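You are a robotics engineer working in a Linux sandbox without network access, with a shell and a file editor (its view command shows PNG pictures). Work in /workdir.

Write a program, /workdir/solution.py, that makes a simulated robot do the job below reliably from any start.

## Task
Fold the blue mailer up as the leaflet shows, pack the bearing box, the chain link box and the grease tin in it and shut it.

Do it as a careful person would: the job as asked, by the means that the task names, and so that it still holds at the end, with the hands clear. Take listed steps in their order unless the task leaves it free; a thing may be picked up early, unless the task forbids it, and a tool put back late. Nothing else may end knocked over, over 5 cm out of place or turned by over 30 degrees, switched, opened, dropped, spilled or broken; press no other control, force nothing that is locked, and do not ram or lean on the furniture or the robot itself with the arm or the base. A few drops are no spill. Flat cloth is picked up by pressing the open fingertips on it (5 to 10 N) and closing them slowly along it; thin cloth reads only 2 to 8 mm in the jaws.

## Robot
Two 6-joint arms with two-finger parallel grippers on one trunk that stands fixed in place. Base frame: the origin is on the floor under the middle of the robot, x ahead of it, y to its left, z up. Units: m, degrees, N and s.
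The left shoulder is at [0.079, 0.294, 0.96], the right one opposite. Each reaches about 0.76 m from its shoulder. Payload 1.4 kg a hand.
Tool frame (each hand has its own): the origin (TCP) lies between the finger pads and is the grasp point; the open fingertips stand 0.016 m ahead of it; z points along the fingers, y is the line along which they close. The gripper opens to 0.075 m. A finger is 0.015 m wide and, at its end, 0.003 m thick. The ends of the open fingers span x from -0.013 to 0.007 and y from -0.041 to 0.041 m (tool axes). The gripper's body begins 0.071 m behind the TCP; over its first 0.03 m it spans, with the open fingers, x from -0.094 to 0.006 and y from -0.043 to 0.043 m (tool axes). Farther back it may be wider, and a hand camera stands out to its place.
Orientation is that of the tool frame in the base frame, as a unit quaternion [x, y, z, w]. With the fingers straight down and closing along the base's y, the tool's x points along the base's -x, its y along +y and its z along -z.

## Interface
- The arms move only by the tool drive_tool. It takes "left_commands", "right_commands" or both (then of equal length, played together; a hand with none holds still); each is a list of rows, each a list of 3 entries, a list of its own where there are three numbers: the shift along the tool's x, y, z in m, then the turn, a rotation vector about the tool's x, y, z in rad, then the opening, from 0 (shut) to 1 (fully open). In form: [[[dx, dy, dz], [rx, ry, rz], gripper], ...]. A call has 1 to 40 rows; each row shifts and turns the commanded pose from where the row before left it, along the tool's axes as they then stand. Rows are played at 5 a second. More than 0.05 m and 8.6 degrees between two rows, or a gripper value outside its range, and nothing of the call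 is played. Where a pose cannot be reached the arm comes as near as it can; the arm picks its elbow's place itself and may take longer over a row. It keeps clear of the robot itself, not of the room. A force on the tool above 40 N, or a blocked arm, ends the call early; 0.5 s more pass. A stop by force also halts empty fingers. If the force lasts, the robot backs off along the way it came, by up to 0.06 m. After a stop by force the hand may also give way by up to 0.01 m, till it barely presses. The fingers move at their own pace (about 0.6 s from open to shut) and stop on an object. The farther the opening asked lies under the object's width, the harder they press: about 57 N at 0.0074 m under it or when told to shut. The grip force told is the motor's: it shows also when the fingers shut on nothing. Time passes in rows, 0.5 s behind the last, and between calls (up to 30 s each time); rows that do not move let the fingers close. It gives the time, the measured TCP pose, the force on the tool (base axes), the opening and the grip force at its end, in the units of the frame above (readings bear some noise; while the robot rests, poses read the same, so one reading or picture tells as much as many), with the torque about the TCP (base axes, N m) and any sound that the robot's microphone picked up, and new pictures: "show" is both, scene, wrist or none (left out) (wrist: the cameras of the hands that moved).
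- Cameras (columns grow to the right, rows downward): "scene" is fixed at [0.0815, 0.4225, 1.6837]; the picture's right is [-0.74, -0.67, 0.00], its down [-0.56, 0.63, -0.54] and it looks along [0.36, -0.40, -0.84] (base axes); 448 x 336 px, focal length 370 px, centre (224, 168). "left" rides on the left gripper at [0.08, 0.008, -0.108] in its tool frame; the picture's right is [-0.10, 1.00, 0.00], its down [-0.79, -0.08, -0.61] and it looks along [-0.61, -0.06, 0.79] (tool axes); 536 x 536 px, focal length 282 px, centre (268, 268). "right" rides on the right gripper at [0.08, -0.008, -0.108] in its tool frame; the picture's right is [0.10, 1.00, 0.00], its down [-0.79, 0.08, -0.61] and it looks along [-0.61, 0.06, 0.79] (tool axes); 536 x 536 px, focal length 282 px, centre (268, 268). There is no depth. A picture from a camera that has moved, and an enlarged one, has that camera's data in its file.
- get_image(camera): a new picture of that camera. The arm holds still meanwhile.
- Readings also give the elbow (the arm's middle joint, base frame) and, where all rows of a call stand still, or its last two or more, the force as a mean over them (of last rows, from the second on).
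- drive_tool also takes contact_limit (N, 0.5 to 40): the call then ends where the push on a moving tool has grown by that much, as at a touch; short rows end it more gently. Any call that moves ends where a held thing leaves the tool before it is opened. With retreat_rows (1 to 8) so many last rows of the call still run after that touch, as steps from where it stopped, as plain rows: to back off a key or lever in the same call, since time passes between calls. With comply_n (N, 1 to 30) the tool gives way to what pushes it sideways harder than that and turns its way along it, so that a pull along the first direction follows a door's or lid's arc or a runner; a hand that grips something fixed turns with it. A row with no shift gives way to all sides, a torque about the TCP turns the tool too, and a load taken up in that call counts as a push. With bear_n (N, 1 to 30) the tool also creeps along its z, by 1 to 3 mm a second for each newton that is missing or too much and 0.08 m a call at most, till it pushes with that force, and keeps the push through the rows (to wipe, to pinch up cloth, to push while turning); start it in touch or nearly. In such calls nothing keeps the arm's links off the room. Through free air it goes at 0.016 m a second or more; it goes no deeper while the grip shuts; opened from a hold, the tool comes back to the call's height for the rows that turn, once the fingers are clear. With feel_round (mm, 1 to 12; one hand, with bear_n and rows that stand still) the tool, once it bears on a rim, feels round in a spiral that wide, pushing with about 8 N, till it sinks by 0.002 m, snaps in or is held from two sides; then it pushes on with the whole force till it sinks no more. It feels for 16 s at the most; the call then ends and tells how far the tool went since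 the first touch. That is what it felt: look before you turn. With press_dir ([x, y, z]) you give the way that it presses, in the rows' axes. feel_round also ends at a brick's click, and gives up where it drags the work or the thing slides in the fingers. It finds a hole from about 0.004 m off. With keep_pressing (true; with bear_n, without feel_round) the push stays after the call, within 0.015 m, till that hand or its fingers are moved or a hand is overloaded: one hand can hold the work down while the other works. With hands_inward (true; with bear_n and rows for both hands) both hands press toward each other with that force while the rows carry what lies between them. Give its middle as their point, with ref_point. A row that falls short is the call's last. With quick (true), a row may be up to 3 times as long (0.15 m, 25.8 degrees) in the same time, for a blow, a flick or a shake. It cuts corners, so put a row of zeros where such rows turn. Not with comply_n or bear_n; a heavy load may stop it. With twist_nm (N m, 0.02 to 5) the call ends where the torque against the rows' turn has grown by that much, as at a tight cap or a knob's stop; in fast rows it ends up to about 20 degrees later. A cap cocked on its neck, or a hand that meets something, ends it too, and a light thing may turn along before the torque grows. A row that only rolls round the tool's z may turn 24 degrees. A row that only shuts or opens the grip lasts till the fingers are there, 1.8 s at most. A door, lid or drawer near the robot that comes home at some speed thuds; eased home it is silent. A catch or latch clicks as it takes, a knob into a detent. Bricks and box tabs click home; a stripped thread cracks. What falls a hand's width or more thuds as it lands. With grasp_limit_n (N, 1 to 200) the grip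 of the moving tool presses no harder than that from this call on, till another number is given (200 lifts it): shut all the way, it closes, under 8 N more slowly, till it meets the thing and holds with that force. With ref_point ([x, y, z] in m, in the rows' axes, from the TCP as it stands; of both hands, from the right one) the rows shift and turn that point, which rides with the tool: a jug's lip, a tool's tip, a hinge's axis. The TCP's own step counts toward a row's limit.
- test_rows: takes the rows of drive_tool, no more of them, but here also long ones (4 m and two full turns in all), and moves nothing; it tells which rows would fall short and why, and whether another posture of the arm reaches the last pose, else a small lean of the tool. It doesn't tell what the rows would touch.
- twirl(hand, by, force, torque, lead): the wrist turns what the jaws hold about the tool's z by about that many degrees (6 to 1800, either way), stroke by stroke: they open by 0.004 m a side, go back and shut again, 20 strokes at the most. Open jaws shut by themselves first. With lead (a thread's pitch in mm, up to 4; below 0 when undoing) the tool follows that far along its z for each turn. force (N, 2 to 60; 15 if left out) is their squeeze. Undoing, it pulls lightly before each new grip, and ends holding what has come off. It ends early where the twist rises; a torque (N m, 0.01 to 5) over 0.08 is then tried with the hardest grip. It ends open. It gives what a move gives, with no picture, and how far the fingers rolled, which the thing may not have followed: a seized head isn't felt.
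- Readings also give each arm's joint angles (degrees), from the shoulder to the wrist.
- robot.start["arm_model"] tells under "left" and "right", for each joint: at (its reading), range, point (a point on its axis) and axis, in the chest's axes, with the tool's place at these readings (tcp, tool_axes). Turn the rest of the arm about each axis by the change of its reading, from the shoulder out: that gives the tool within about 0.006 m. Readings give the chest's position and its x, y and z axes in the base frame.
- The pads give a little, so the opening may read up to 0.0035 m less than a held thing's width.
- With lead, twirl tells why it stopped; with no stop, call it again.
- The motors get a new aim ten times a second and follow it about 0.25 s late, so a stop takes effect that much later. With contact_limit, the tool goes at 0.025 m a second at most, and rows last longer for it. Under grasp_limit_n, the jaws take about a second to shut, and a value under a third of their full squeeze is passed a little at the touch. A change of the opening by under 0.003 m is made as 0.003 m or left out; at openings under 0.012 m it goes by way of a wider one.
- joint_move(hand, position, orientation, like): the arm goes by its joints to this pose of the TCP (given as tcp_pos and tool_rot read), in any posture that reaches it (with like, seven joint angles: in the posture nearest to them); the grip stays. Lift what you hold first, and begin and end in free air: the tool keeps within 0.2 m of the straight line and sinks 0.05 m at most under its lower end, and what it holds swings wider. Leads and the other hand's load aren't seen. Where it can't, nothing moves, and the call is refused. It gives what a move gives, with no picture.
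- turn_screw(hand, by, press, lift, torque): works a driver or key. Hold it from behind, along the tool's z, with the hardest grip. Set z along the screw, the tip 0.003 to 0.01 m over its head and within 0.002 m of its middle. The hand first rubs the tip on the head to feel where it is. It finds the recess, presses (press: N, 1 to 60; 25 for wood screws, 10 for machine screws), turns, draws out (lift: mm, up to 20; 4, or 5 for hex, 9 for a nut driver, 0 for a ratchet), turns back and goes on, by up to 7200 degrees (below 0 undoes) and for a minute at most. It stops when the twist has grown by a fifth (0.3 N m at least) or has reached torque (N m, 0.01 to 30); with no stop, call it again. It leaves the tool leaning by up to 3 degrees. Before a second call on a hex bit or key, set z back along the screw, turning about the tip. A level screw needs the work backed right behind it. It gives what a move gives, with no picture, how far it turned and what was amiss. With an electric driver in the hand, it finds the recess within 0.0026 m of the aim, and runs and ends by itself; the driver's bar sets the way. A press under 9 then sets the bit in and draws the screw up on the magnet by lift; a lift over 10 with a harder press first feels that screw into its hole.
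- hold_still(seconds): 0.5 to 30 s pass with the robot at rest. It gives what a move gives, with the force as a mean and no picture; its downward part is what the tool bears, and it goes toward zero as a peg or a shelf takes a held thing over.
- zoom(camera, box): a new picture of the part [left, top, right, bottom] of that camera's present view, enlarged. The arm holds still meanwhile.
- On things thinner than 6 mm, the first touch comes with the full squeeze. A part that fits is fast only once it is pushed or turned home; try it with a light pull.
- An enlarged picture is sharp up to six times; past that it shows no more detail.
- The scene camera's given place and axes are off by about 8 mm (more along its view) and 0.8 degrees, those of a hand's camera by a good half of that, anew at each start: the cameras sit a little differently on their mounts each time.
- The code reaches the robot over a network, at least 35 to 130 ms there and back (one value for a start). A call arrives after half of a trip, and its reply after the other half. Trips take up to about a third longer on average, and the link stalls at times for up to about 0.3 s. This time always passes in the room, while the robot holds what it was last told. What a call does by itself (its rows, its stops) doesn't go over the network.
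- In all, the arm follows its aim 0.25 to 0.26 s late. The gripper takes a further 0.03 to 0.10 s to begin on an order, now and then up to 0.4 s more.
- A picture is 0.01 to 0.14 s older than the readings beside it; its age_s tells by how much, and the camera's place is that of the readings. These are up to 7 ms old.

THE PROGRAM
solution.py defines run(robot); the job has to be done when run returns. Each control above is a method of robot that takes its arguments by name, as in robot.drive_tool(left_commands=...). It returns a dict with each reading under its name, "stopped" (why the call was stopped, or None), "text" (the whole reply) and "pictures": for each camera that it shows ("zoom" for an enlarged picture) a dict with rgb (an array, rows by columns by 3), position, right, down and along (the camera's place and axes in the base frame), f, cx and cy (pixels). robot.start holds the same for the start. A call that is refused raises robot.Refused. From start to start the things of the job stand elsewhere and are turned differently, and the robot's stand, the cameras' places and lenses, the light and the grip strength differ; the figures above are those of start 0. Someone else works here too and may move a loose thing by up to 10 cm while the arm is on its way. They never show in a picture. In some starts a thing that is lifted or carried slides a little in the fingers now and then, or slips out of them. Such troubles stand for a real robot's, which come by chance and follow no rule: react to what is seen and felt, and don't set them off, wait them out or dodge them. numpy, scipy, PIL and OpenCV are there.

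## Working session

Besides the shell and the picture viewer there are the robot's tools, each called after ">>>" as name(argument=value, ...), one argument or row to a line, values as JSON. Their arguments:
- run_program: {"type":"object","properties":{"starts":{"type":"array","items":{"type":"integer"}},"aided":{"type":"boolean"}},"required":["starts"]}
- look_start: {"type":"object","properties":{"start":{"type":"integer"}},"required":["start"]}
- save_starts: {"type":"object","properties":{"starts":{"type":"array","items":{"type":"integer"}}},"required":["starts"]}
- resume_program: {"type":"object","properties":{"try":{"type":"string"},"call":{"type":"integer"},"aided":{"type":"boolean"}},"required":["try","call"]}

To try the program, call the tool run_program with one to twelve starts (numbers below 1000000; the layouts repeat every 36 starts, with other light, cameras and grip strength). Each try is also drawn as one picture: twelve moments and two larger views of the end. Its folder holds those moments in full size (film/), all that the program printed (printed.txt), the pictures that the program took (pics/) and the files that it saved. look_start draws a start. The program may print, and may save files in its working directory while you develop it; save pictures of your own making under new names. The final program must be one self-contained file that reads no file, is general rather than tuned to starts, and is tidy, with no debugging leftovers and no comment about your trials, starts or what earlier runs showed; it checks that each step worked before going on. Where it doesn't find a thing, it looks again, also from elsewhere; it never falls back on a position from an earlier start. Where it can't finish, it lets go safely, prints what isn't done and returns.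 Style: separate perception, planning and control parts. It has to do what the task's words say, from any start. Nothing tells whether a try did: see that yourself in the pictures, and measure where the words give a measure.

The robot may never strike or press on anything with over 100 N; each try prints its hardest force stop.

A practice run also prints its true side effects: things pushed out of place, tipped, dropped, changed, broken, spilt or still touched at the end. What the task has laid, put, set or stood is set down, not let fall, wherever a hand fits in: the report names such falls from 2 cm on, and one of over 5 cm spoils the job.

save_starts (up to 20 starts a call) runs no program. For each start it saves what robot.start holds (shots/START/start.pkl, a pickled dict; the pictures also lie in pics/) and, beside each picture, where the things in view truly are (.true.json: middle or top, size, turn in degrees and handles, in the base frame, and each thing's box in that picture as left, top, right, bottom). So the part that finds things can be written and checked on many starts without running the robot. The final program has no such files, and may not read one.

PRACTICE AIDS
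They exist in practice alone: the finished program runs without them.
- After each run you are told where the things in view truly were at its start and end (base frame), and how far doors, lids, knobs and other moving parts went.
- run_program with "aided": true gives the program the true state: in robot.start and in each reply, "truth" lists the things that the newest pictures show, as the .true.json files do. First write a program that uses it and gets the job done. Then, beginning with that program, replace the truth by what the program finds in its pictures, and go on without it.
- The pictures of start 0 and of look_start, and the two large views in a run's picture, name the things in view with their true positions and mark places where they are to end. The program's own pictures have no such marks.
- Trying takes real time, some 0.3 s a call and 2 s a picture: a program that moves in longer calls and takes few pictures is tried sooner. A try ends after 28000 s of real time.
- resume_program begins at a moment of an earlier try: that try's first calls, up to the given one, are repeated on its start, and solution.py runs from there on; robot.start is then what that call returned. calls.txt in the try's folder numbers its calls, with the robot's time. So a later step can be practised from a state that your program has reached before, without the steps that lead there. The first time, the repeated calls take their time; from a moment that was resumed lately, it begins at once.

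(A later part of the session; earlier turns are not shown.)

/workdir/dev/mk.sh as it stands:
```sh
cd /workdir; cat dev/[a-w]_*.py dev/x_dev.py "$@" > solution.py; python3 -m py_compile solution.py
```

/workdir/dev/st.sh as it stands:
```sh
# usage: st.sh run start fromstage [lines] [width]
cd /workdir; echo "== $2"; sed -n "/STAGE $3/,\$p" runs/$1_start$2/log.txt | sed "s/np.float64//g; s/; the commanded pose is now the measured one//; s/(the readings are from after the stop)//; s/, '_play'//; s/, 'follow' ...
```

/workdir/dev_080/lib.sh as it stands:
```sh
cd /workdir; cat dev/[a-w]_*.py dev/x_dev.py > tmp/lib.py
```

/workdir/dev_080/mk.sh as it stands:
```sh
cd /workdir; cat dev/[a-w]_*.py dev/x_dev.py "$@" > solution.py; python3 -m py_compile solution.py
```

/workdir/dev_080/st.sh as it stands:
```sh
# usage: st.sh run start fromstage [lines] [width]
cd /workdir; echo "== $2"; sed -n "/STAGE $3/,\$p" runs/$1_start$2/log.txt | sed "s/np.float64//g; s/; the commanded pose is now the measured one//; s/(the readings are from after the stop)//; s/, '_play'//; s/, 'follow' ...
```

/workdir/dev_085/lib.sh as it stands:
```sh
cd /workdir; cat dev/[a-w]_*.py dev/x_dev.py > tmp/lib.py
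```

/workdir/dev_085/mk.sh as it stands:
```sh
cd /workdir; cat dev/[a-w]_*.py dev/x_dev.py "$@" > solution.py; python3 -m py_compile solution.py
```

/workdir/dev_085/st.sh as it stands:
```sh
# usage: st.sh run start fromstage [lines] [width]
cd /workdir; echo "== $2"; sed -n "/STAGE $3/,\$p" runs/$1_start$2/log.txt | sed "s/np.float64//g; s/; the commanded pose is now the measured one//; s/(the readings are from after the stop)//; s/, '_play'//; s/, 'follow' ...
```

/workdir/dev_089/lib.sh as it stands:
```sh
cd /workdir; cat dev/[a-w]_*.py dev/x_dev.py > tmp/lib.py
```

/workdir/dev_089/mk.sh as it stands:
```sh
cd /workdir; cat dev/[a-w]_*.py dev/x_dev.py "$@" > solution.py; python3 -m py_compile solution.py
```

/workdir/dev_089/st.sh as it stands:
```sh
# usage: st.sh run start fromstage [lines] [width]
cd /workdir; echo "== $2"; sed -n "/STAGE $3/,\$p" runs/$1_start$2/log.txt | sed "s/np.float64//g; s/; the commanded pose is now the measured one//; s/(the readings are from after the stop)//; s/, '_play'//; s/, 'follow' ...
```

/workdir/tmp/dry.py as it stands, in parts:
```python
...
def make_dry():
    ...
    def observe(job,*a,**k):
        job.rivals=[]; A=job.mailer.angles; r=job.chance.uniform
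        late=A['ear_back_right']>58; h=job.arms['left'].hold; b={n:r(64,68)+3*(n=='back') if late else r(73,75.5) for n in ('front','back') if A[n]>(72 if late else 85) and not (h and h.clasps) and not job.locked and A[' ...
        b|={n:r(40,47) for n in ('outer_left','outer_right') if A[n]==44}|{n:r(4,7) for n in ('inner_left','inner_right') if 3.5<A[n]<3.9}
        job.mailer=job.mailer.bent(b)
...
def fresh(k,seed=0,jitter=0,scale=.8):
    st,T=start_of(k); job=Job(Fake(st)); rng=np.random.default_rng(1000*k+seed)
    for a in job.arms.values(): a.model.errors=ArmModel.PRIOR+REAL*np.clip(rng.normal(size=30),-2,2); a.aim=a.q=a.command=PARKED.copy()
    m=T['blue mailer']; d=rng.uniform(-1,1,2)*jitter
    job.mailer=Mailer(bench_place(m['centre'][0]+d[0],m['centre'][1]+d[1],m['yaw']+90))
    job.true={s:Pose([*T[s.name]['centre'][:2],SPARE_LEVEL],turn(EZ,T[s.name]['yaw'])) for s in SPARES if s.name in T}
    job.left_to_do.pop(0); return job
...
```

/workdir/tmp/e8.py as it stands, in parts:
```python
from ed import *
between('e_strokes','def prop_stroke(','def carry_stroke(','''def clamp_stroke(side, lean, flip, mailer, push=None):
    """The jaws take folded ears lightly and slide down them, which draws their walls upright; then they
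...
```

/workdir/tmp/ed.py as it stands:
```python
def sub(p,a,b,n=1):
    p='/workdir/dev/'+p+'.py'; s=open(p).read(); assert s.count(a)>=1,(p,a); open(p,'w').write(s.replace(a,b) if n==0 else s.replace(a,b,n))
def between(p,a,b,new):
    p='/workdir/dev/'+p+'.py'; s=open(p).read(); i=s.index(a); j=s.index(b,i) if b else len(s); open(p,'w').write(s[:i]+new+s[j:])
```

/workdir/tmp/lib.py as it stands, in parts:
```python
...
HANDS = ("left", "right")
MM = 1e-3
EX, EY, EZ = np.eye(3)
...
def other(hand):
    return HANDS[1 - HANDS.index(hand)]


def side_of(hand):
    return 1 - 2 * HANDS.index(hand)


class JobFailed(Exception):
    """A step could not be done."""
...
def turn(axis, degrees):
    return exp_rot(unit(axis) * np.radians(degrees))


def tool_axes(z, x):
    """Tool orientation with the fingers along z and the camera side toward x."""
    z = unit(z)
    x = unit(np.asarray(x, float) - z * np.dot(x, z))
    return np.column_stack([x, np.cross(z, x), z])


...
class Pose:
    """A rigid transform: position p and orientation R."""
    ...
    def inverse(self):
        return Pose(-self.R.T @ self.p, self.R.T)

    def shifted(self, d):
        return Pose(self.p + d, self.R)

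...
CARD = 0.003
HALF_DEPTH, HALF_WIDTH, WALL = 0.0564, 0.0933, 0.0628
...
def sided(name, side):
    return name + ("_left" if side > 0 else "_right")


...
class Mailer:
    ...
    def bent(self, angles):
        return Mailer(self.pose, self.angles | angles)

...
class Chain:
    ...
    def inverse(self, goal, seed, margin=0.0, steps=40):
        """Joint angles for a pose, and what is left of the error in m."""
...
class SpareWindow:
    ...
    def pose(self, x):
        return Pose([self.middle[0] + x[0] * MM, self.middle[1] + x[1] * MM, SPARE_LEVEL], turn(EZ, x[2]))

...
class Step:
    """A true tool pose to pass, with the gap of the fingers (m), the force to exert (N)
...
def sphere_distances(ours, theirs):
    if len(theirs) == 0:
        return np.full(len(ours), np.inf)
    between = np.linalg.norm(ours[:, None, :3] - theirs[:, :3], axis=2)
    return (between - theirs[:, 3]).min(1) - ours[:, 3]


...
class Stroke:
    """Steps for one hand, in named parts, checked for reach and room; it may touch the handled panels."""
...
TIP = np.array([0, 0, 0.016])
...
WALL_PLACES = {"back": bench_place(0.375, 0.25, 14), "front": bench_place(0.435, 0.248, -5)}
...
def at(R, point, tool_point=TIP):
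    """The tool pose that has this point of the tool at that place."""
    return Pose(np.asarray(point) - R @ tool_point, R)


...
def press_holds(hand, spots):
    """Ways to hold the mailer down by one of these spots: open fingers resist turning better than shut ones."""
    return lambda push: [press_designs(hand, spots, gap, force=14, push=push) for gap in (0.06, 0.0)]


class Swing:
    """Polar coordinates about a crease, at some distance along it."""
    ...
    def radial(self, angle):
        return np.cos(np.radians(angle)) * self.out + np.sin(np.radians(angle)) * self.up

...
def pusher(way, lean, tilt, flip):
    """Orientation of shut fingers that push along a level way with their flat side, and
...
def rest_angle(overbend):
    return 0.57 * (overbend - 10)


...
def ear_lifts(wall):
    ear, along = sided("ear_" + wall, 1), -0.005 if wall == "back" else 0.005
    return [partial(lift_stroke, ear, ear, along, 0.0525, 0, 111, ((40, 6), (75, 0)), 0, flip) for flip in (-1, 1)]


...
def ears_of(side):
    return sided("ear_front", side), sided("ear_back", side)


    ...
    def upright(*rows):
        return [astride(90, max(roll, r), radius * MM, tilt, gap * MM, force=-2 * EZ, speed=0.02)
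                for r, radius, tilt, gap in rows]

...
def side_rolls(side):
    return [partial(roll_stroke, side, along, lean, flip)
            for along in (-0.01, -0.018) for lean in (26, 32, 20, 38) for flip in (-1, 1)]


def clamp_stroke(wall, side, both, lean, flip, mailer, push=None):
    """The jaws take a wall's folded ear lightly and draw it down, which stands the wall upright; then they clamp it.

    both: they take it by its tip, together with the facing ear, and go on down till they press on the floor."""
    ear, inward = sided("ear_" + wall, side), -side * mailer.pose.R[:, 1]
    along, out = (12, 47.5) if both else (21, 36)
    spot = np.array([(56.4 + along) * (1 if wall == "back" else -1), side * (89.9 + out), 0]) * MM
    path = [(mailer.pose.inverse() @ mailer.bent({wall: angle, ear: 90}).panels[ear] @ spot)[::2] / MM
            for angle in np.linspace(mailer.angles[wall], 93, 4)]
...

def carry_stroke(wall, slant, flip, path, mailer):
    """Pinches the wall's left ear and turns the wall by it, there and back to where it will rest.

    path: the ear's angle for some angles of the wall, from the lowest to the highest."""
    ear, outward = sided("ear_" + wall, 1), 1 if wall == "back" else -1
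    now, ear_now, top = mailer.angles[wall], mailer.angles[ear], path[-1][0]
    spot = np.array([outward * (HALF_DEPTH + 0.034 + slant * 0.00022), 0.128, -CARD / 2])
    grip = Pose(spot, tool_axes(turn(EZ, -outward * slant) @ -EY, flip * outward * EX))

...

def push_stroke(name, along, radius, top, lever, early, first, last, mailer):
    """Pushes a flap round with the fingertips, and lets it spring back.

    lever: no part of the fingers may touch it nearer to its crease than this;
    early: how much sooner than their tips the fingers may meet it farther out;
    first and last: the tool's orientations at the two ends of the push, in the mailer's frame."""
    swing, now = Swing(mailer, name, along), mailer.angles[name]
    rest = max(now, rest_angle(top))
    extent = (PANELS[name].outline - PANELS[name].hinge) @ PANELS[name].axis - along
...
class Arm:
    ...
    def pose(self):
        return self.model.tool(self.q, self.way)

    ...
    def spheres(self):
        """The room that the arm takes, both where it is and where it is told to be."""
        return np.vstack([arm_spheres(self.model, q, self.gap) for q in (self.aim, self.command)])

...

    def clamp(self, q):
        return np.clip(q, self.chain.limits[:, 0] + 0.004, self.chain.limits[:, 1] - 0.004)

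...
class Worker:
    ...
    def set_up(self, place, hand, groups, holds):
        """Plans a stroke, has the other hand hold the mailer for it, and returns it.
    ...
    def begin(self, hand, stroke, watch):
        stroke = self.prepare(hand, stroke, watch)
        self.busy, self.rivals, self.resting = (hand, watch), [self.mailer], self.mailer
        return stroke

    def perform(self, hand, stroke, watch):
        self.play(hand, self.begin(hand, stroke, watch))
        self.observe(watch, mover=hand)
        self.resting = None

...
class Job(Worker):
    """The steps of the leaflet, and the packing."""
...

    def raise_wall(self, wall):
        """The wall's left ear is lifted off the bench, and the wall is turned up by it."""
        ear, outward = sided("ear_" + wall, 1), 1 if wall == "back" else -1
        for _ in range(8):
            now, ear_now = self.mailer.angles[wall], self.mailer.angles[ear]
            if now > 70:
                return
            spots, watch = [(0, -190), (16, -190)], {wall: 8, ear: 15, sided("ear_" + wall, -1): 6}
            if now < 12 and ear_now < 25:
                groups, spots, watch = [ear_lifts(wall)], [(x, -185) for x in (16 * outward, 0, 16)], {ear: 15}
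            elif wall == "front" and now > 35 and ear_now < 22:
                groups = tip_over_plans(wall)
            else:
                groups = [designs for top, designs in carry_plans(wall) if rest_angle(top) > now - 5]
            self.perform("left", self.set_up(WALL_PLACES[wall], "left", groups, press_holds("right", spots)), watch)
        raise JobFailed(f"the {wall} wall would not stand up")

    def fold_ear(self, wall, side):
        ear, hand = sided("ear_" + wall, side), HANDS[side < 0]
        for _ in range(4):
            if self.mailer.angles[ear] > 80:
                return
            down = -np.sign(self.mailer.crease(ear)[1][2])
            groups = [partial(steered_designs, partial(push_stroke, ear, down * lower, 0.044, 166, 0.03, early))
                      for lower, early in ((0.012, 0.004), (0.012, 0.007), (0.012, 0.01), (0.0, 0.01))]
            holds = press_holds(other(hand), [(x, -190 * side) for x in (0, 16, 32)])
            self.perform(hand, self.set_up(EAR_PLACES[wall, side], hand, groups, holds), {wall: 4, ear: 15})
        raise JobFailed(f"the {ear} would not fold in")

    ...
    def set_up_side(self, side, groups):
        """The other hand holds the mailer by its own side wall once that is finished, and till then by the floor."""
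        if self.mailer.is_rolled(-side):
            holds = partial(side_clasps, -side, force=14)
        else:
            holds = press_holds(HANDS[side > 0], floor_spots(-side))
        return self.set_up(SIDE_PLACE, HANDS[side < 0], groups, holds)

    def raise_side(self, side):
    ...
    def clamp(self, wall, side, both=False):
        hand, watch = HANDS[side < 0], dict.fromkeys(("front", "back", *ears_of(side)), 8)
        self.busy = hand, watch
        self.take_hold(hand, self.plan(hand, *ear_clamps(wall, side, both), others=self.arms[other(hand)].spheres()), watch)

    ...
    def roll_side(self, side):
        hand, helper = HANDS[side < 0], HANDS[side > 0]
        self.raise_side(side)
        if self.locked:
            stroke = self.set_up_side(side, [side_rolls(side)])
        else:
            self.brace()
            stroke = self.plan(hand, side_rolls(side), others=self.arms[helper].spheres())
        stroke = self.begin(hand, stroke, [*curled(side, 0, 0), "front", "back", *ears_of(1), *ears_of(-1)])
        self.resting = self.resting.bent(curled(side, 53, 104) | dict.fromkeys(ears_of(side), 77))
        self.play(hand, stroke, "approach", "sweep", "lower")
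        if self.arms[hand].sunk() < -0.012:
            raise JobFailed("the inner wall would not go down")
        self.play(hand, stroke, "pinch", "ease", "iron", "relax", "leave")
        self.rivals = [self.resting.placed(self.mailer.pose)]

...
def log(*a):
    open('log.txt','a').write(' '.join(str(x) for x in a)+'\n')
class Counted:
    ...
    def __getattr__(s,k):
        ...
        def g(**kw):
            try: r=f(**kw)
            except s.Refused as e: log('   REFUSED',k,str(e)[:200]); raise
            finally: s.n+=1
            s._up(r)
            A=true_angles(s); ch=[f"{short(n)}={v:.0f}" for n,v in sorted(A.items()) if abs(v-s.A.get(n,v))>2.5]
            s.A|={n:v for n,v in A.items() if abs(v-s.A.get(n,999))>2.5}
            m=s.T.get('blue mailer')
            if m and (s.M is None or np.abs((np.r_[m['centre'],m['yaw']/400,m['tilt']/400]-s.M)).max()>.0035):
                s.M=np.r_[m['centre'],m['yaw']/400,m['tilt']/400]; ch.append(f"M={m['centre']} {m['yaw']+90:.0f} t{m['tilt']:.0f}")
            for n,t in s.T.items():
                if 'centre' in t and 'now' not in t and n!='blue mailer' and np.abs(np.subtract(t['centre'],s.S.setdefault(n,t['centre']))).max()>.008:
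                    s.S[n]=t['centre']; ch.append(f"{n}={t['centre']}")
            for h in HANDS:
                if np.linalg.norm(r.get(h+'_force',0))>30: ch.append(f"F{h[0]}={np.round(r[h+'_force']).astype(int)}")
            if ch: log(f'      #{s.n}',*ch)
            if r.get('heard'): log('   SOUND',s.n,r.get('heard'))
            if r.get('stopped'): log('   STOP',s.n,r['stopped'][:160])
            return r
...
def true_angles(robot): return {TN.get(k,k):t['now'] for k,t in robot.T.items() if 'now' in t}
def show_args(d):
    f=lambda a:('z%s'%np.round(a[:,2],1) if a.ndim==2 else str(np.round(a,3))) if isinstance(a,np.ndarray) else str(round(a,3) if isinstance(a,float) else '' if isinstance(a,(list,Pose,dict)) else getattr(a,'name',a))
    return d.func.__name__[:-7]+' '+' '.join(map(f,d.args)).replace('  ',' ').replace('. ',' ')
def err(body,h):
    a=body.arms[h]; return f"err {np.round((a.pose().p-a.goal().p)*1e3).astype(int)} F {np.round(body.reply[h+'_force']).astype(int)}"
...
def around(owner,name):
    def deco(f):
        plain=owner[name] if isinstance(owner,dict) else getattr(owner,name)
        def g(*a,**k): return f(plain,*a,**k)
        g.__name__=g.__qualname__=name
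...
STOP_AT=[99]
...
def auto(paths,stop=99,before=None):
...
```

```bash
cd /workdir && sh dev/st.sh 090 10 s01 200 150 | grep 'see#' | sed -n '11,22p'; python3 - <<'E'
import sys; sys.path.insert(0,'tmp')
from ed import *
between('e_strokes','def carry_stroke(','def push_stroke(','''def splayed(wall, angle):
    """The bends of a wall that is pushed to this angle: beyond 137 degrees, the sides force its ears back."""
    return {wall: angle} | {sided("ear_" + wall, side): -2.7 * (angle - 137) for side in (1, -1) if angle > 137}


def sprung_back(wall, top):
    return {name: np.sign(angle) * rest_angle(abs(angle)) for name, angle in splayed(wall, top).items()}


def carry_stroke(wall, slant, flip, path, mailer):
    """Pinches the wall's left ear and turns the wall by it, there and back to where it will rest.

    path: the ear's angle for some angles of the wall, from the lowest to the highest."""
    ear, outward = sided("ear_" + wall, 1), 1 if wall == "back" else -1
    now, ear_now, top = mailer.angles[wall], mailer.angles[ear], path[-1][0]
    spot = np.array([outward * (HALF_DEPTH + 0.034 + slant * 0.00022), 0.128, -CARD / 2])
    grip = Pose(spot, tool_axes(turn(EZ, -outward * slant) @ -EY, flip * outward * EX))

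    def held(angle, ear_angle=None, **more):
        bends = {wall: angle, ear: np.interp(angle, *zip(*path)) if ear_angle is None else ear_angle}
        return Step(mailer.bent(bends).panels[ear] @ grip, bends=bends, **more)

    def bearing(angle):
        return held(angle, force=-np.interp(angle, (100, 140, 158), (2, 4, 12)) * EZ)

    def off(step, distance):
        return step.pose.shifted(distance * mailer.bent(step.bends).panels[ear].R[:, 1])

    lowest = np.clip(path[0][0], now, now + 10)
    rest = np.clip(rest_angle(top), lowest, 88)
    first, start, last = held(lowest), held(now, ear_now), held(rest)
    start.pose.R = first.pose.R
    gap = 0.018 + 0.0007 * (abs(first.bends[ear] - ear_now) + lowest - now)
    angles = np.linspace(lowest, top, 2 + int(top - lowest) // 8)[1:]
    ears = [ear for _, ear in path]
    ear_rest = np.clip(max(ear_now, rest_angle(max(ears))), None, min(ears) + 30)
    return Stroke(
        handled=(ear,),
        approach=[Step(off(start, 0.052), gap=gap), Step(off(start, 0.038))],
        grasp=[Step(start.pose), Step(first.pose, gap=0.006, bends=first.bends), Step(first.pose, gap=0.0)],
        work=[bearing(a) for a in (*angles, top, top, top)],
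        back=[bearing(a) for a in angles[-2::-1] if a > rest + 3] + [last],
        release=[Step(last.pose, gap=0.024)] * 3,
        leave=[Step(off(last, 0.015) @ Pose(-0.03 * EZ), bends=sprung_back(wall, top) | {wall: rest, ear: ear_rest})])


def carry_plans(wall, overbend):
    """Groups of ways to turn a wall by its ear, those that take it farthest first, with how far."""
    def group(slants, flip, paths):
        return paths[0][-1][0], [partial(carry_stroke, wall, slant, flip, path) for path in paths for slant in slants]

    if wall == "front":
        return [group((41, 37, 45), 1, [((0, ear), (60, 28), (85, 0), (105, -18), (120, -25)) for ear in (35, 48)])]
    over = (75, 25), (90, 8), (110, -12), (130, -25), (146, -38), (overbend, splayed(wall, overbend)["ear_back_left"])
    return [group((39, 42, 36, 46), 1, [((low, ear), *over) for low in (46, 52) for ear in (32, 38, 26)]),
            group((36, 32, 28), -1, [((30, ear), (60, 65), (top, 60)) for top in (95, 88) for ear in (60, 70, 80)]),
            group((0, -5, -10), -1, [((0, ear), (20, 80), (top, 80)) for top in (62, 55) for ear in (50, 60, 70)])]


def tip_over_stroke(along, overbend, tilt, flip, mailer):
    """Gets behind the edge of the front wall, which stands off the bench, and pushes it over."""
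    swing, now, top = Swing(mailer, "front", along), mailer.angles["front"], 168
    R, corner = pusher(-swing.out, 0, tilt, flip)

    def step(angle, beyond=0.0, pushes=False):
        under_edge = swing.point(min(angle, 90), WALL) + beyond * swing.out - 0.013 * EZ
        point = under_edge if angle < 90 else swing.point(angle, WALL - 0.013, -CARD / 2)
        force = pushes * np.interp(angle, (0, 140, top), (0, 2.5, 17 + 0.7 * (overbend - 158)))
        return Step(at(R, point, corner), force=force * swing.radial(angle + 90), bends=splayed("front", min(angle, overbend)))

    first, clear = step(now, 0.014), step(72, 0.006)
    return Stroke(
        approach=[Step(first.pose.shifted(0.04 * EZ), gap=0.0), first],
        work=[step(a, pushes=True) for a in (*np.linspace(now, 140, 2 + int(140 - now) // 9), *range(144, top, 4), *[top] * 4)],
        leave=[step(a, pushes=a > 150) for a in np.linspace(top, 80, 9)[1:]]
        + [clear, Step(clear.pose.shifted(0.035 * EZ), bends=sprung_back("front", overbend))])


def tip_over_plans(overbend):
    return [[partial(tip_over_stroke, along, overbend, tilt, flip) for tilt in (8, 16) for flip in (1, -1)]
            for along in (-0.03, 0.02)]


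''')
between('g_job','    def raise_wall(','    def fold_ear(','''    def raise_wall(self, wall):
        """The wall's left ear is lifted off the bench, and the wall is turned up by it; it is bent
        over so far that it springs back to nearly upright."""
        ear, outward, overbend = sided("ear_" + wall, 1), 1 if wall == "back" else -1, 159
        for _ in range(8):
            now, ear_now = self.mailer.angles[wall], self.mailer.angles[ear]
            if now > 83:
                return
            overbend = min(overbend + 2 * (now > 70), 164)
            spots, watch = [(0, -190), (16, -190)], {wall: 8, ear: 15, sided("ear_" + wall, -1): 12}
            if now < 12 and ear_now < 25:
                groups, spots, watch = [ear_lifts(wall)], [(x, -185) for x in (16 * outward, 0, 16)], {ear: 15}
            elif wall == "front" and now > 35 and ear_now < 22:
                groups = tip_over_plans(overbend)
            else:
                groups = [designs for top, designs in carry_plans(wall, overbend) if rest_angle(top) > now - 5]
            self.perform("left", self.set_up(WALL_PLACES[wall], "left", groups, press_holds("right", spots)), watch)
        raise JobFailed(f"the {wall} wall would not stand up")

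''')
between('g_job','    def clamp(','        stroke = self.begin(hand, stroke, [*curled','''    def straighten(self, wall, side):
        """Folding the ears leaves their wall leaning out; drawn upright once, it stays so."""
        hand, watch = HANDS[side < 0], dict.fromkeys((wall, sided("ear_" + wall, side)), 6)
        for _ in range(3):
            if self.mailer.angles[wall] > 83.5:
                return
            self.perform(hand, self.set_up_side(side, ear_draws(wall, side)), watch)

    def roll_side(self, side):
        hand = HANDS[side < 0]
        self.raise_side(side)
        if not self.locked:
            self.straighten("back", 1)
            self.straighten("front", -1)
        stroke = self.set_up_side(side, [side_rolls(side)])
''')
between('e_strokes','def clamp_stroke(','def splayed(','''def draw_stroke(wall, side, lean, flip, mailer):
    """The jaws take a wall's folded ear lightly and draw it down, which stands the wall upright."""
    ear, inward = sided("ear_" + wall, side), -side * mailer.pose.R[:, 1]
    spot = np.array([(HALF_DEPTH + 0.021) * (1 if wall == "back" else -1), side * 0.1259, 0])
    path = [(mailer.pose.inverse() @ mailer.bent({wall: angle, ear: 90}).panels[ear] @ spot)[::2] / MM
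            for angle in np.linspace(mailer.angles[wall], 93, 4)]

    def step(ahead, height, gap=0, out=-3, tilt=0, down=0, **more):
        """Lengths in mm; out: how far the outer fingertip is off the plane of the folded ears."""
        R, corner = pusher(inward, lean, tilt, flip)
        point = mailer.pose @ (np.array([ahead, side * (89.9 + out), height]) * MM)
        return Step(at(R, point, TIP - np.sign(corner[1]) * gap / 2 * MM * EY), gap=gap * MM, force=-down * EZ, **more)

    (ahead, height), last = path[0], path[-1]
    stroke = Stroke(
        handled=(*ears_of(side), sided("outer", side)),
        approach=[step(ahead, 78, 32, 24, 10), step(ahead, height, 32, 8 + 0.25 * height, 10)],
        grasp=[step(ahead, height, 12, 5)] + [step(ahead, height, out=0)] * 12,
        work=[step(*point, down=down, speed=0.01) for point, down in zip(path, (2, 3, 4, 5))] + [step(*last, down=6)] * 2,
        release=[step(*last, down=3), step(*last)] + [step(*last, 14, 5)] * 5,
        leave=[step(last[0], 78, 24, 12, bends={wall: 87})])
    stroke.grips = {"grasp": 8, "work": 8, "release": 8}
    return stroke


def ear_draws(wall, side):
    return [[partial(draw_stroke, wall, side, lean, flip) for lean in (27, 31, 23, 35) for flip in (-1, 1)]]


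''')
sub('../tmp/dry','''late=A['ear_back_right']>58; h=job.arms['left'].hold; b={n:r(64,68)+3*(n=='back') if late else r(73,75.5) for n in ('front','back') if A[n]>(72 if late else 85) and not (h and h.clasps) and not job.locked and A['outer_right']<80}''','''b={n:r(76,80) for n in ('front','back') if A['ear_'+n+'_left']>58 and 83<A[n]!=87 and not job.locked and A['outer_right']<20}''')
E
sh dev/lib.sh; cd tmp; rm -rf st; cat > q5.py <<'E'
from dry import *
make_dry()
job=fresh(int(sys.argv[1])); lib.log=print; lib.STOP_AT[0]=int(sys.argv[2])
try: job.work()
except (SystemExit,JobFailed): pass
E
(python3 q5.py 10 11 | cut -c1-150 | grep -v 'drag\|R press\|L lift' &  python3 q5.py 11 11 | cut -c1-150| grep -v 'drag\|R press\|L lift' > /tmp/o11; wait; cat /tmp/o11)
```

```text
  see#81 [0.376 0.248] 14 s0.97/326 ebL=52 
  see#84 [0.376 0.248] 14 s0.98/173 
  see#92 [0.378 0.249] 14 s0.87/313 back=34 ebL=52 ebR=0 
  see#92 [0.377 0.249] 14 s0.49/367 back=13(33) ebL=54 ebR=3(0) [back, ebL, ebR, floor]
  see#95 [0.377 0.248] 13 s0.96/216 
  see#100 [0.374 0.249] 14 s0.96/156 
  see#122 [0.372 0.248] 15 s0.86/260 back=88 ebL=-2 ebR=-1(-28) [ebR]
  see#122 [0.372 0.248] 15 s0.63/332 back=26(87) ebL=59(-2) ebR=5(-28) [back, ebL]
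  see#124 [0.372 0.249] 15 s0.81/481 back=87 ebL=-30(-2) ebR=-28 [ebL]
  see#124 [0.372 0.248] 15 s0.52/578 back=25(87) ebL=55(-2) ebR=5(-28) [back, ebL, ebR, floor]
  see#124 [0.372 0.249] 15 s0.87/470 back=87 ebL=-2 ebR=-28 
  see#129 [0.372 0.249] 15 s0.98/256 
STAGE s01 raise the back wall #0 t0
plan L NONE carry_stroke 
plan L NONE carry_stroke 
plan L carry back 0 -1 ((0, 50), (20, 80), (55, 80)) m16 
plan L carry back 36 1 ((46, 26), (75, 25), (90, 8), (110, -12), (130, -25), (146, -38), (np.int64(159), np.float64(-59.400000000000006))) m3 
plan L carry back 36 -1 ((30, 60), (60, 65), (95, 60)) m12 
plan L carry back 46 1 ((46, 26), (75, 25), (90, 8), (110, -12), (130, -25), (146, -38), (np.int64(159), np.float64(-59.400000000000006))) m13 
STAGE s02 raise the front wall #47 t155
plan L carry front 45 1 ((0, 35), (60, 28), (85, 0), (105, -18), (120, -25)) m13 
plan L tip_over -0.03 159 8 1 m19 
STAGE s03 fold in the left back ear #80 t271
plan L push ear_back_left -0.012 0.044 166 0.03 0.004 z[-0.1 -0.2 -1 ] z[ 0.3 -0.6 -0.7] m11 
plan L push ear_back_left -0.012 0.044 166 0.03 0.004 z[-0.1 -0.2 -1 ] z[ 0.3 -0.6 -0.7] m10 
STAGE s04 fold in the left front ear #95 t324
plan L push ear_front_left 0.012 0.044 166 0.03 0.004 z[ 0.1 0.2 -1 ] z[ 0.1 -0.2 -1 ] m8 
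STAGE s05 fold in the right front ear #100 t345
plan R push ear_front_right -0.012 0.044 166 0.03 0.004 z[ 0.4 0.2 -0.9] z[-0.4 0.7 -0.6] m10 
plan L press left [0  0.19 0 ] (0, 0, 0) m28 
STAGE s06 fold in the right back ear #108 t375
plan R push ear_back_right 0.012 0.044 166 0.03 0.004 z[-0.2 0.4 -0.9] z[ 0.6 0.5 -0.6] m6 
plan L press left [0  0.19 0 ] (0, 0, 0) m21 
plan R NONE  
plan R push ear_back_right 0.012 0.044 166 0.03 0.007 z[-0.1 0.8 -0.6] z[ 0.6 0.5 -0.6] m6 
plan L press left [0  0.19 0 ] (0, 0, 0) m14 
plan R push ear_back_right 0.012 0.044 166 0.03 0.004 z[-0.3 0.6 -0.7] z[ 0.6 0.5 -0.6] m3 
plan R push ear_back_right 0.012 0.044 166 0.03 0.007 z[-0.1 0.8 -0.6] z[ 0.6 0.5 -0.6] m8 
plan L press left [0  0.19 0 ] (0, 0, 0) m14 
STAGE s07 raise the left side wall #123 t428
STAGE s08 raise the right side wall #140 t487
plan R lift outer_right inner_right 0.0 0.061 20 104 ((9, 6), (27, 2.5), (50, 2.5), (70, 0)) 0 -1 m8 
plan L press left [0  0.025 0  ] (28, 0, 0) m19 
STAGE s09 roll in the right side wall #151 t532
plan L draw back 1 31 -1 m16 
plan R draw front -1 27 -1 m15 
plan L press left [0  0.055 0  ] (28, -25, 0) m2 
plan L press left [0  0.04 0 ] (28, -25, 45) m12 
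plan R roll -1 -0.018 20 -1 m11 
STAGE s10 roll in the left side wall #183 t638
plan L roll 1 -0.018 20 -1 m12 
plan R clasp outer_right 0.01 26 -1 m18 
STAGE s11 pack the spares #196 t682
STAGE s01 raise the back wall #0 t0
plan L NONE carry_stroke 
plan L NONE carry_stroke 
plan L carry back 0 -1 ((0, 50), (20, 80), (55, 80)) m16 
plan L NONE carry_stroke 
plan L carry back 36 -1 ((30, 60), (60, 65), (95, 60)) m12 
plan L carry back 42 1 ((52, 26), (75, 25), (90, 8), (110, -12), (130, -25), (146, -38), (np.int64(159), np.float64(-59.400000000000006))) m13 
STAGE s02 raise the front wall #44 t144
plan L carry front 41 1 ((0, 35), (60, 28), (85, 0), (105, -18), (120, -25)) m1 
plan L carry front 45 1 ((0, 48), (60, 28), (85, 0), (105, -18), (120, -25)) m8 
plan L carry front 45 1 ((0, 35), (60, 28), (85, 0), (105, -18), (120, -25)) m8 
plan L tip_over -0.03 159 8 1 m20 
STAGE s03 fold in the left back ear #87 t288
plan L push ear_back_left -0.012 0.044 166 0.03 0.004 z[-0.1 -0.2 -1 ] z[ 0.4 -0.7 -0.6] m6 
plan L push ear_back_left -0.012 0.044 166 0.03 0.004 z[-0.1 -0.2 -1 ] z[ 0.3 -0.6 -0.7] m4 
plan L NONE push_stroke 
plan L push ear_back_left -0.012 0.044 166 0.03 0.01 z[-0 -0.5 -0.9] z[ 0.4 -0.7 -0.6] m7 
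STAGE s04 fold in the left front ear #102 t340
plan L NONE push_stroke 
plan L push ear_front_left 0.012 0.044 166 0.03 0.007 z[ 0.3 0 -1 ] z[ 0 0 -1.] m12 
STAGE s05 fold in the right front ear #107 t360
plan R push ear_front_right -0.012 0.044 166 0.03 0.004 z[ 0.4 0.2 -0.9] z[-0.4 0.7 -0.6] m10 
plan L press left [0  0.19 0 ] (0, 0, 0) m28 
STAGE s06 fold in the right back ear #115 t390
plan R push ear_back_right 0.012 0.044 166 0.03 0.004 z[-0.2 0.4 -0.9] z[ 0.6 0.5 -0.6] m6 
plan L press left [0  0.19 0 ] (0, 0, 0) m19 
plan R NONE  
plan R push ear_back_right 0.012 0.044 166 0.03 0.007 z[-0.1 0.8 -0.6] z[ 0.6 0.5 -0.6] m6 
plan L press left [0  0.19 0 ] (0, 0, 0) m15 
plan R NONE  
plan R NONE  
plan R push ear_back_right 0.012 0.044 166 0.03 0.01 z[ 0.1 0.8 -0.6] z[ 0.4 0.7 -0.6] m9 
plan L press left [0  0.19 0 ] (0, 0, 0) m15 
STAGE s07 raise the left side wall #130 t445
STAGE s08 raise the right side wall #147 t502
plan R lift outer_right inner_right 0.0 0.061 20 104 ((9, 6), (27, 2.5), (50, 2.5), (70, 0)) 0 -1 m3 
plan R lift outer_right inner_right 0.0 0.061 20 104 ((9, 6), (27, 2.5), (50, 2.5), (70, 0)) 10 -1 m11 
plan L press left [0  0.025 0  ] (28, -25, 0) m19 
STAGE s09 roll in the right side wall #158 t547
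plan L draw back 1 31 -1 m16 
plan R draw front -1 27 -1 m15 
plan L press left [0  0.055 0  ] (40, -50, 0) m0 
plan L press left [0  0.04 0 ] (28, -25, 45) m9 5s
plan R roll -1 -0.01 32 -1 m13 
plan L NONE press_stroke 
plan L press left [0  0.025 0  ] (40, -50, 45) m7 15s
STAGE s10 roll in the left side wall #193 t664
plan L roll 1 -0.018 20 -1 m13 
plan R clasp outer_right 0.01 26 -1 m10 
STAGE s11 pack the spares #206 t708
```

```bash
cd /workdir && python3 - <<'E'
import sys; sys.path.insert(0,'tmp')
from ed import *
sub('e_strokes',"    ear_rest = np.clip(max(ear_now, rest_angle(max(ears))), None, min(ears) + 30)\n","    ear_rest = rest_angle(last.bends[ear]) - 3 if min(ears) < 0 else max(ear_now, rest_angle(max(ears)))\n")
sub('x_dev',"else '' if isinstance(a,(list,Pose,dict))","else '%s..%s'%(a[0],np.round(a[-1])) if isinstance(a,tuple) and isinstance(a[0],tuple) else '' if isinstance(a,(list,Pose,dict))")
E
cat > dev/z1.py <<'E'
@around(Worker,'play')
def _(plain,job,hand,stroke,*parts):
    kind=stroke.design.func.__name__
    if kind not in ('roll_stroke',): return plain(job,hand,stroke,*parts)
    for name in parts or stroke.parts:
        steps=stroke.parts[name]
        n={'sweep':4}.get(name,99)
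        for i in range(0,len(steps),n):
            s=copy(stroke); s.parts={name:steps[i:i+n]}; plain(job,hand,s,name); T=true_angles(job.body.robot); sd=side_of(hand)
            keys=[sided(k,sd) for k in ('outer','top','inner')]+['front','back']
            if name not in ('approach','relax','ease'): log('     >',kind[:5],name,[round(v) for v in (steps[i:i+n][-1].bends or {}).values()],err(job.body,hand),'gap %.1f'%(job.body.gap(hand)*1e3),'| T',*['%.0f'%T.get(k,-99) for k in keys])
Job.TRIES=1; run=auto(['085_start10/s01'],stop=11)
E
sh dev/mk.sh dev/z1.py
```

```text
(no output)
```

>>> resume_program(
  try="085_start10",
  call=40,
  aided=true,
)

```text
start 10: the program ran to its end; ended at 1072 s after 347 calls; force stops 1, the hardest at 40 N; side effects: spares mailer is still touched; spares mailer right side is still touched; spares mailer right inner is still touched; picture: runs/091_start10/film.png
truly, at the start (base frame, m): blue mailer middle [0.481, 0.265, 0.741], turned -72.0 degrees; bearing box middle [0.403, -0.22, 0.752], turned 160.0 degrees; blue mailer inside top [0.485, 0.267, 0.743], turned -72.0 degrees; chain link box middle [0.433, -0.152, 0.752], turned 153.0 degrees; grease tin middle [0.462, -0.087, 0.753], turned 156.0 degrees; blue mailer front wall middle [0.397, 0.239, 0.741], turned to 0.0 degrees (shut 90.0, open 0.0); blue mailer right front ear middle [0.434, 0.129, 0.741], turned to -0.0 degrees (shut 90.0, open 0.0); spares tray middle [0.433, -0.152, 0.745], turned 156.0 degrees; blue mailer left front ear middle [0.363, 0.348, 0.741], turned to -0.0 degrees (shut 90.0, open 0.0); blue mailer right outer wall middle [0.519, 0.146, 0.741], turned to -0.0 degrees (shut 90.0, open 0.0); blue mailer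 left outer wall middle [0.442, 0.384, 0.741], turned to -0.0 degrees (shut 90.0, open 0.0); blue mailer right wall top middle [0.53, 0.113, 0.741], turned to 0.0 degrees (shut 90.0, open 0.0); blue mailer left wall top middle [0.432, 0.418, 0.741], turned to 0.0 degrees (shut 90.0, open 0.0); blue mailer right inner wall middle [0.54, 0.081, 0.741], turned to 0.0 degrees (shut 90.0, open 0.0); blue mailer back wall middle [0.565, 0.293, 0.741], turned to -0.0 degrees (shut 90.0, open 0.0); blue mailer left inner wall middle [0.421, 0.45, 0.741], turned to 0.0 degrees (shut 90.0, open 0.0)
truly, at the end (base frame, m): blue mailer middle [0.383, 0.241, 0.743], turned -95.0 degrees; bearing box middle [0.403, -0.22, 0.752], turned 160.0 degrees; chain link box middle [0.433, -0.152, 0.752], turned 153.0 degrees; grease tin middle [0.462, -0.087, 0.753], turned 156.0 degrees; blue mailer right inner wall middle [0.376, 0.156, 0.779], turned to 110.1 degrees (shut 90.0, open 0.0); blue mailer right outer wall middle [0.376, 0.149, 0.777], turned to 90.4 degrees (shut 90.0, open 0.0); blue mailer right wall top middle [0.376, 0.153, 0.809], turned to 68.6 degrees (shut 90.0, open 0.0); blue mailer right front ear middle [0.342, 0.155, 0.777], turned to 90.4 degrees (shut 90.0, open 0.0); blue mailer right back ear middle [0.41, 0.149, 0.777], turned to 90.4 degrees (shut 90.0, open 0.0); blue mailer left front ear middle [0.357, 0.335, 0.773], turned to 87.4 degrees (shut 90.0, open 0.0); blue mailer left back ear middle [0.425, 0.332, 0.773], turned to 82.4 degrees (shut 90.0, open 0.0); blue mailer front wall middle [0.325, 0.246, 0.774], turned to 85.7 degrees (shut 90.0, open 0.0); blue mailer back wall middle [0.442, 0.237, 0.775], turned to 85.5 degrees (shut 90.0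, open 0.0); blue mailer left outer wall middle [0.393, 0.359, 0.761], turned to 39.2 degrees (shut 90.0, open 0.0); blue mailer right lid wing middle [0.442, 0.133, 0.863], turned to 0.0 degrees (shut 90.0, open 0.0); blue mailer left wall top middle [0.395, 0.386, 0.783], turned to 1.2 degrees (shut 90.0, open 0.0)
truly, parts that move: blue mailer front wall turns from 90 (shut) to 0 (open) degrees: 0 at the start, 0 to 149.4 on the way, 85.7 at the end; blue mailer right front ear turns from 90 (shut) to 0 (open) degrees: -0 at the start, -27 to 167.6 on the way, 90.4 at the end; blue mailer left front ear turns from 90 (shut) to 0 (open) degrees: -0 at the start, -28.2 to 168.7 on the way, 87.4 at the end; blue mailer right outer wall turns from 90 (shut) to 0 (open) degrees: -0 at the start, -3.3 to 90.4 on the way, 90.4 at the end; blue mailer left outer wall turns from 90 (shut) to 0 (open) degrees: -0 at the start, -0 to 84.5 on the way, 39.2 at the end; blue mailer right wall top turns from 90 (shut) to 0 (open) degrees: 0 at the start, -0.3 to 97.6 on the way, 68.6 at the end; blue mailer left wall top turns from 90 (shut) to 0 (open) degrees: 0 at the start, -0.1 to 13.1 on the way, 1.2 at the end; blue mailer right inner wall turns from 90 (shut) to 0 (open) degrees: 0 at the start, -0.1 to 110.1 on the way, 110.1 at the end
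```

```bash
cd /workdir; sh dev/st.sh 091 10 s01 400 150 | grep -v 'see#\|^plan R press\|drag\|^ *#.*M=' | cut -c1-130
```

```text
== 10
STAGE s01 raise the back wall #40 t91
plan L lift ear_back_left ear_back_left -0.005 0.052 0 111 (40, 6)..[75 0] 0 -1 m17 
  SEARCH [0.447 0.262] 32
plan L lift ear_back_left ear_back_left -0.005 0.052 0 111 (40, 6)..[75 0] 0 -1 m17 
      #78 ebL=103
      #79 ebL=52
plan L NONE carry_stroke 
plan L carry back 28 -1 (30, 80)..[88 60] m7 
      #86 ebL=81
      #88 back=35 ebL=71
      #90 ebL=52
plan L carry back 42 1 (46, 26)..[159 -59.] m13 
      #102 back=44 ebL=27
      #103 ebL=-25
      #104 ebL=-56 ebR=-30
      #105 back=86 ebL=12 ebR=-12 outerR=-3
      #106 back=83 ebL=2
plan L carry back 46 1 (46, 32)..[161 -65.] m2 
plan L carry back 46 1 (46, 32)..[161 -65.] m0 
plan L NONE carry_stroke 
plan L NONE carry_stroke 
plan L carry back 46 1 (46, 32)..[161 -65.] m16 
      #110 outerR=-0
plan L carry back 46 1 (46, 32)..[161 -65.] m16 
      #129 ebL=18
      #130 back=152 ebL=-60 ebR=-37
      #131 ebL=-63 ebR=-49
      #132 back=87 ebL=11 ebR=-22 outerR=-3
      #133 ebL=-2 outerR=-0
STAGE s02 raise the front wall #139 t350
plan L lift ear_front_left ear_front_left 0.005 0.052 0 111 (40, 6)..[75 0] 0 -1 m17 
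plan L lift ear_front_left ear_front_left 0.005 0.052 0 111 (40, 6)..[75 0] 0 -1 m17 
      #171 efL=99
      #172 efL=50
plan L carry front 41 1 (0, 48)..[120 -25] m7 
      #180 efL=-5 front=87
      #181 efL=-25 front=118
      #182 efL=24 front=63
      #183 efL=9
      #184 efL=6
plan L tip_over -0.03 159 8 1 m20 
      #192 back=84
      #195 efL=-20 efR=-18 front=146
      #196 efL=-6 efR=-8 front=80
plan L tip_over -0.03 161 8 1 m16 
      #205 efL=-28 efR=-27 front=149 Fl=[-8  0 29]
      #206 efL=-6 efR=-12 front=85
STAGE s03 fold in the left back ear #212 t573
plan L push ear_back_left -0.012 0.044 166 0.03 0.004 z[-0 -0.5 -0.9] z[ 0.3 -0.6 -0.7] m15 
plan L push ear_back_left -0.012 0.044 166 0.03 0.004 z[-0 -0.5 -0.9] z[ 0.3 -0.6 -0.7] m15 
      #235 back=77 ebL=160
      #236 ebL=82
STAGE s04 fold in the left front ear #238 t647
plan L push ear_front_left 0.012 0.044 166 0.03 0.004 z[-0 -0.5 -0.9] z[-0.3 -0.4 -0.9] m16 
      #243 efL=169 front=76
      #244 efL=88
STAGE s05 fold in the right front ear #248 t679
plan R push ear_front_right -0.012 0.044 166 0.03 0.004 z[ 0.3 0.6 -0.7] z[ 0  0.7 -0.7] m13 
plan L press left [0  0.19 0 ] (0, 0, 0) m29 
      #257 efR=168
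      #258 efR=88
STAGE s06 fold in the right back ear #264 t742
plan R push ear_back_right 0.012 0.044 166 0.03 0.004 z[-0.2 0.4 -0.9] z[ 0.6 0.5 -0.6] m8 
plan L press left [0  0.19 0 ] (0, 0, 0) m26 
plan R push ear_back_right 0.012 0.044 166 0.03 0.004 z[-0.2 0.4 -0.9] z[ 0.6 0.3 -0.7] m5 
plan L press left [0  0.19 0 ] (0, 0, 0) m27 
      #291 ebR=169
      #292 ebR=88 efR=77
STAGE s07 raise the left side wall #296 t830
plan L lift outer_left inner_left 0.0 0.061 20 104 (9, 6)..[70 0] 0 -1 m17 
plan L lift outer_left inner_left 0.0 0.061 20 104 (9, 6)..[70 0] 0 -1 m17 
      #320 front=73 innerL=12 outerL=28 topL=13
      #321 ebL=88 innerL=7 outerL=84 topL=8
      #322 ebL=82 innerL=1 topL=1
STAGE s08 raise the right side wall #324 t898
plan R lift outer_right inner_right 0.0 0.061 20 104 (9, 6)..[70 0] 0 -1 m10 
plan L press left [0  0.025 0  ] (15, 0, 0) m16 
      #326 outerL=40
      #338 innerR=14 outerR=40 topR=19
      #339 efR=87 innerR=6 outerR=82 topR=12
      #340 innerR=1 topR=6
      #343 outerR=38
STAGE s09 roll in the right side wall #344 t959
plan L draw back 1 31 -1 m16 
      #356 ebL=89
      #357 back=86
      #358 ebL=85
plan R draw front -1 27 -1 m13 
plan L press left [0  0.055 0  ] (40, -25, 0) m3 
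plan L press left [0  0.04 0 ] (28, -25, 45) m14 
      #372 efR=90
      #373 front=92
      #374 front=86
plan R roll -1 -0.01 32 -1 m13 
      #382 outerR=76
     > roll_ sweep [69, 10] err [0 2 3] F [-2 -4  0] gap 25.6 | T 76 8 3 86 85
      #383 ebR=90 innerR=13 outerR=90 topR=27
     > roll_ sweep [90, 20] err [1 2 1] F [ 0 -1  4] gap 35.6 | T 90 27 13 86 85
      #384 topR=57
     > roll_ sweep [90, 40] err [0 1 2] F [0 0 4] gap 46.4 | T 90 57 13 86 85
      #385 innerR=10 topR=82
     > roll_ sweep [90, 45] err [ 6 -2  1] F [ 0 -3  3] gap 40.2 | T 90 82 10 86 85
      #386 innerR=49 topR=98
     > roll_ lower [90, 75] err [ 2 -2 -1] F [-1 -2  2] gap 36.0 | T 90 98 49 86 86
      #387 innerR=108 topR=68
FAIL stopped in row 2 (left hand): the force on the tool passed its limit at 40 N  [roll_side, play, move]
EXC JobFailed(stopped in row 2 (left hand): the force on the tool passed its limit at 40 N ) [(work, 2465), (attempt, 2474), (clos
```

```bash
cd /workdir && tail -8 runs/091_start10/calls.txt | cut -c1-260; sh dev/st.sh 091 10 s09 400 200 | tail -32 | grep -v '^     >' | cut -c1-160; ls runs/091_start10/film | tail -3
```

```text
380 1052.5 s get_image
381 1054.8 s drive_tool
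382 1058.2 s drive_tool
383 1060.7 s drive_tool
384 1062.3 s drive_tool
385 1065.9 s drive_tool
386 1070.9 s drive_tool
387 1071.8 s drive_tool
  see#348 [0.379 0.237] -4 s0.95/279 
  see#354 [0.381 0.236] -4 s0.83/156 
      #356 ebL=89
      #357 back=86
      #358 ebL=85
  see#361 [0.38  0.236] -4 s0.77/277 back=86 ebL=83 
  see#361 [0.38  0.236] -4 s0.78/277 back=86 ebL=83 
plan R draw front -1 27 -1 m13 
plan L press left [0  0.055 0  ] (40, -25, 0) m3 
plan L press left [0  0.04 0 ] (28, -25, 45) m14 
  see#365 [0.381 0.237] -4 s0.87/194 
  see#370 [0.381 0.237] -4 s0.89/242 
      #372 efR=90
      #373 front=92
      #374 front=86
  see#377 [0.38  0.238] -5 s0.88/274 front=86 efR=87 
  see#377 [0.38  0.238] -5 s0.65/280 front=80(86) efR=87 [front]
plan R roll -1 -0.01 32 -1 m13 
  see#380 [0.382 0.239] -5 s0.80/276 
      #382 outerR=76
      #383 ebR=90 innerR=13 outerR=90 topR=27
      #384 topR=57
      #385 innerR=10 topR=82
      #386 innerR=49 topR=98
      #387 innerR=108 topR=68
FAIL stopped in row 2 (left hand): the force on the tool passed its limit at 40 N  [roll_side, play, move]
EXC JobFailed(stopped in row 2 (left hand): the force on the tool passed its limit at 40 N ) [(work, 2465), (attempt, 2474), (close_side, 2591), (roll_side, 258
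09_758s.png
10_888s.png
11_1072s.png
```

View /workdir/runs/091_start10/film.png

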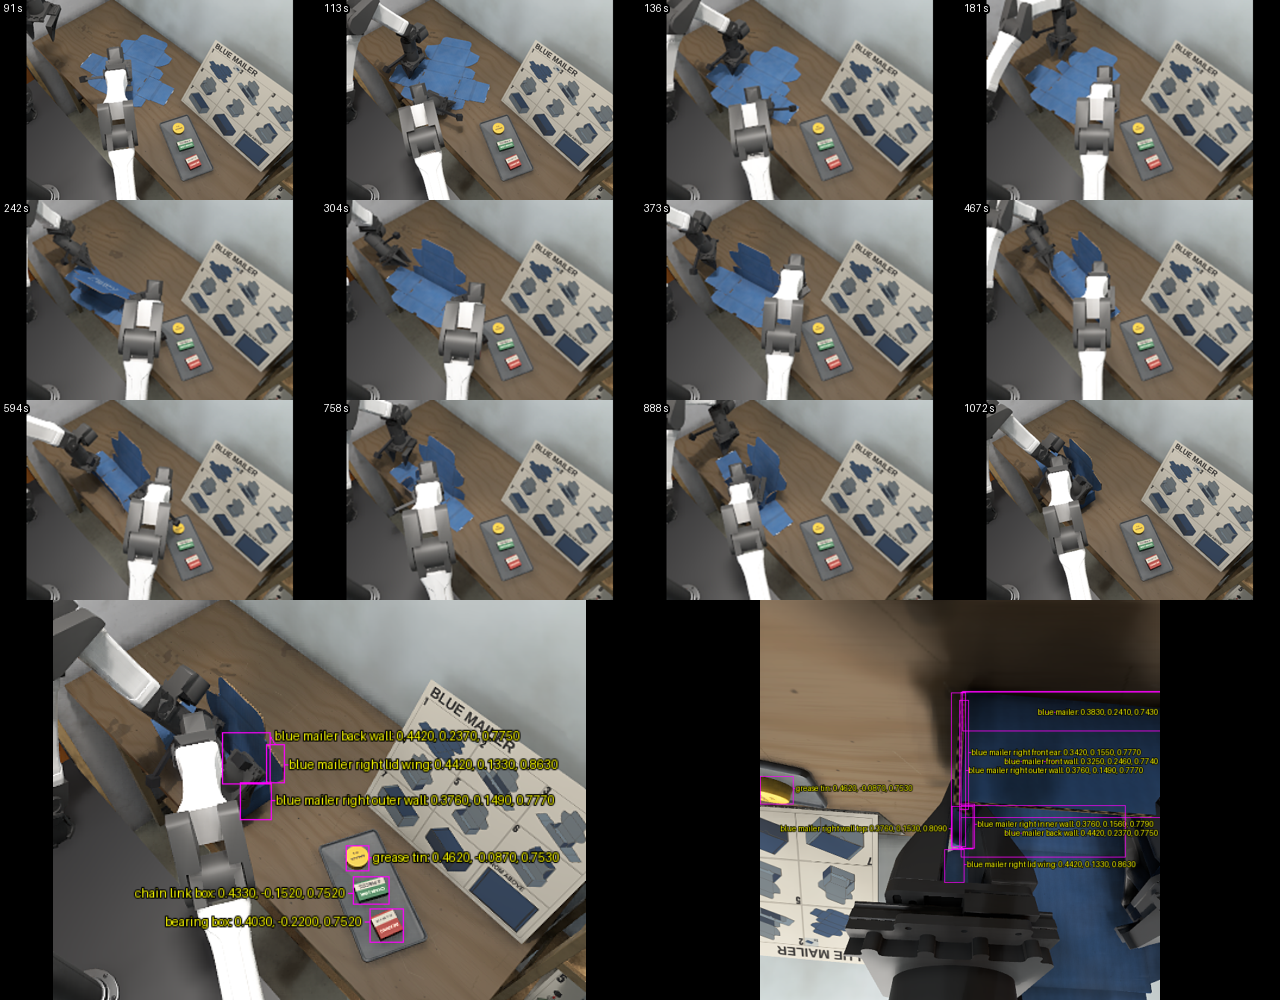

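```bash
cd /workdir && python3 - <<'E'
import sys; sys.path.insert(0,'tmp')
from ed import *
sub('e_strokes',"work=[bearing(a) for a in (*angles, top, top, top)],","work=[bearing(a) for a in (*angles, *[top] * (20 if top > 140 else 0))],")
sub('e_strokes',"*range(144, top, 4), *[top] * 4)],","*range(144, top, 4), *[top] * 24)],")
sub('x_dev',"if r.get('stopped'): log('   STOP',s.n,r['stopped'][:160])","if r.get('stopped'): log('   STOP',s.n,r['stopped'][:160]); open('stop%d.txt'%s.n,'w').write(r['text']+'\\n'+str({k:(v if 'commands' not in k else len(v)) for k,v in kw.items()}))")
E
cat > dev/z1.py <<'E'
@around(Worker,'play')
def _(plain,job,hand,stroke,*parts):
    kind=stroke.design.func.__name__
    if kind not in ('roll_stroke','seat_stroke'): return plain(job,hand,stroke,*parts)
    for name in parts or stroke.parts:
        steps=stroke.parts[name]
        n={'sweep':4}.get(name,99)
        for i in range(0,len(steps),n):
            s=copy(stroke); s.parts={name:steps[i:i+n]}; plain(job,hand,s,name); T=true_angles(job.body.robot); sd=side_of(hand)
            keys=[sided(k,sd) for k in ('outer','top','inner')]+['front','back']
            log('     >',kind[:5],name,[round(v) for v in (steps[i:i+n][-1].bends or {}).values()],err(job.body,hand),'gap %.1f'%(job.body.gap(hand)*1e3),'| T',*['%.0f'%T.get(k,-99) for k in keys],'|',err(job.body,other(hand)),'d%.0f'%(1e3*sphere_distances(job.arms['left'].spheres(),job.arms['right'].spheres()).min()))
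Job.TRIES=2; run=auto(['091_start10/s09'],stop=12)
E
sh dev/mk.sh dev/z1.py
```

```text
(no output)
```

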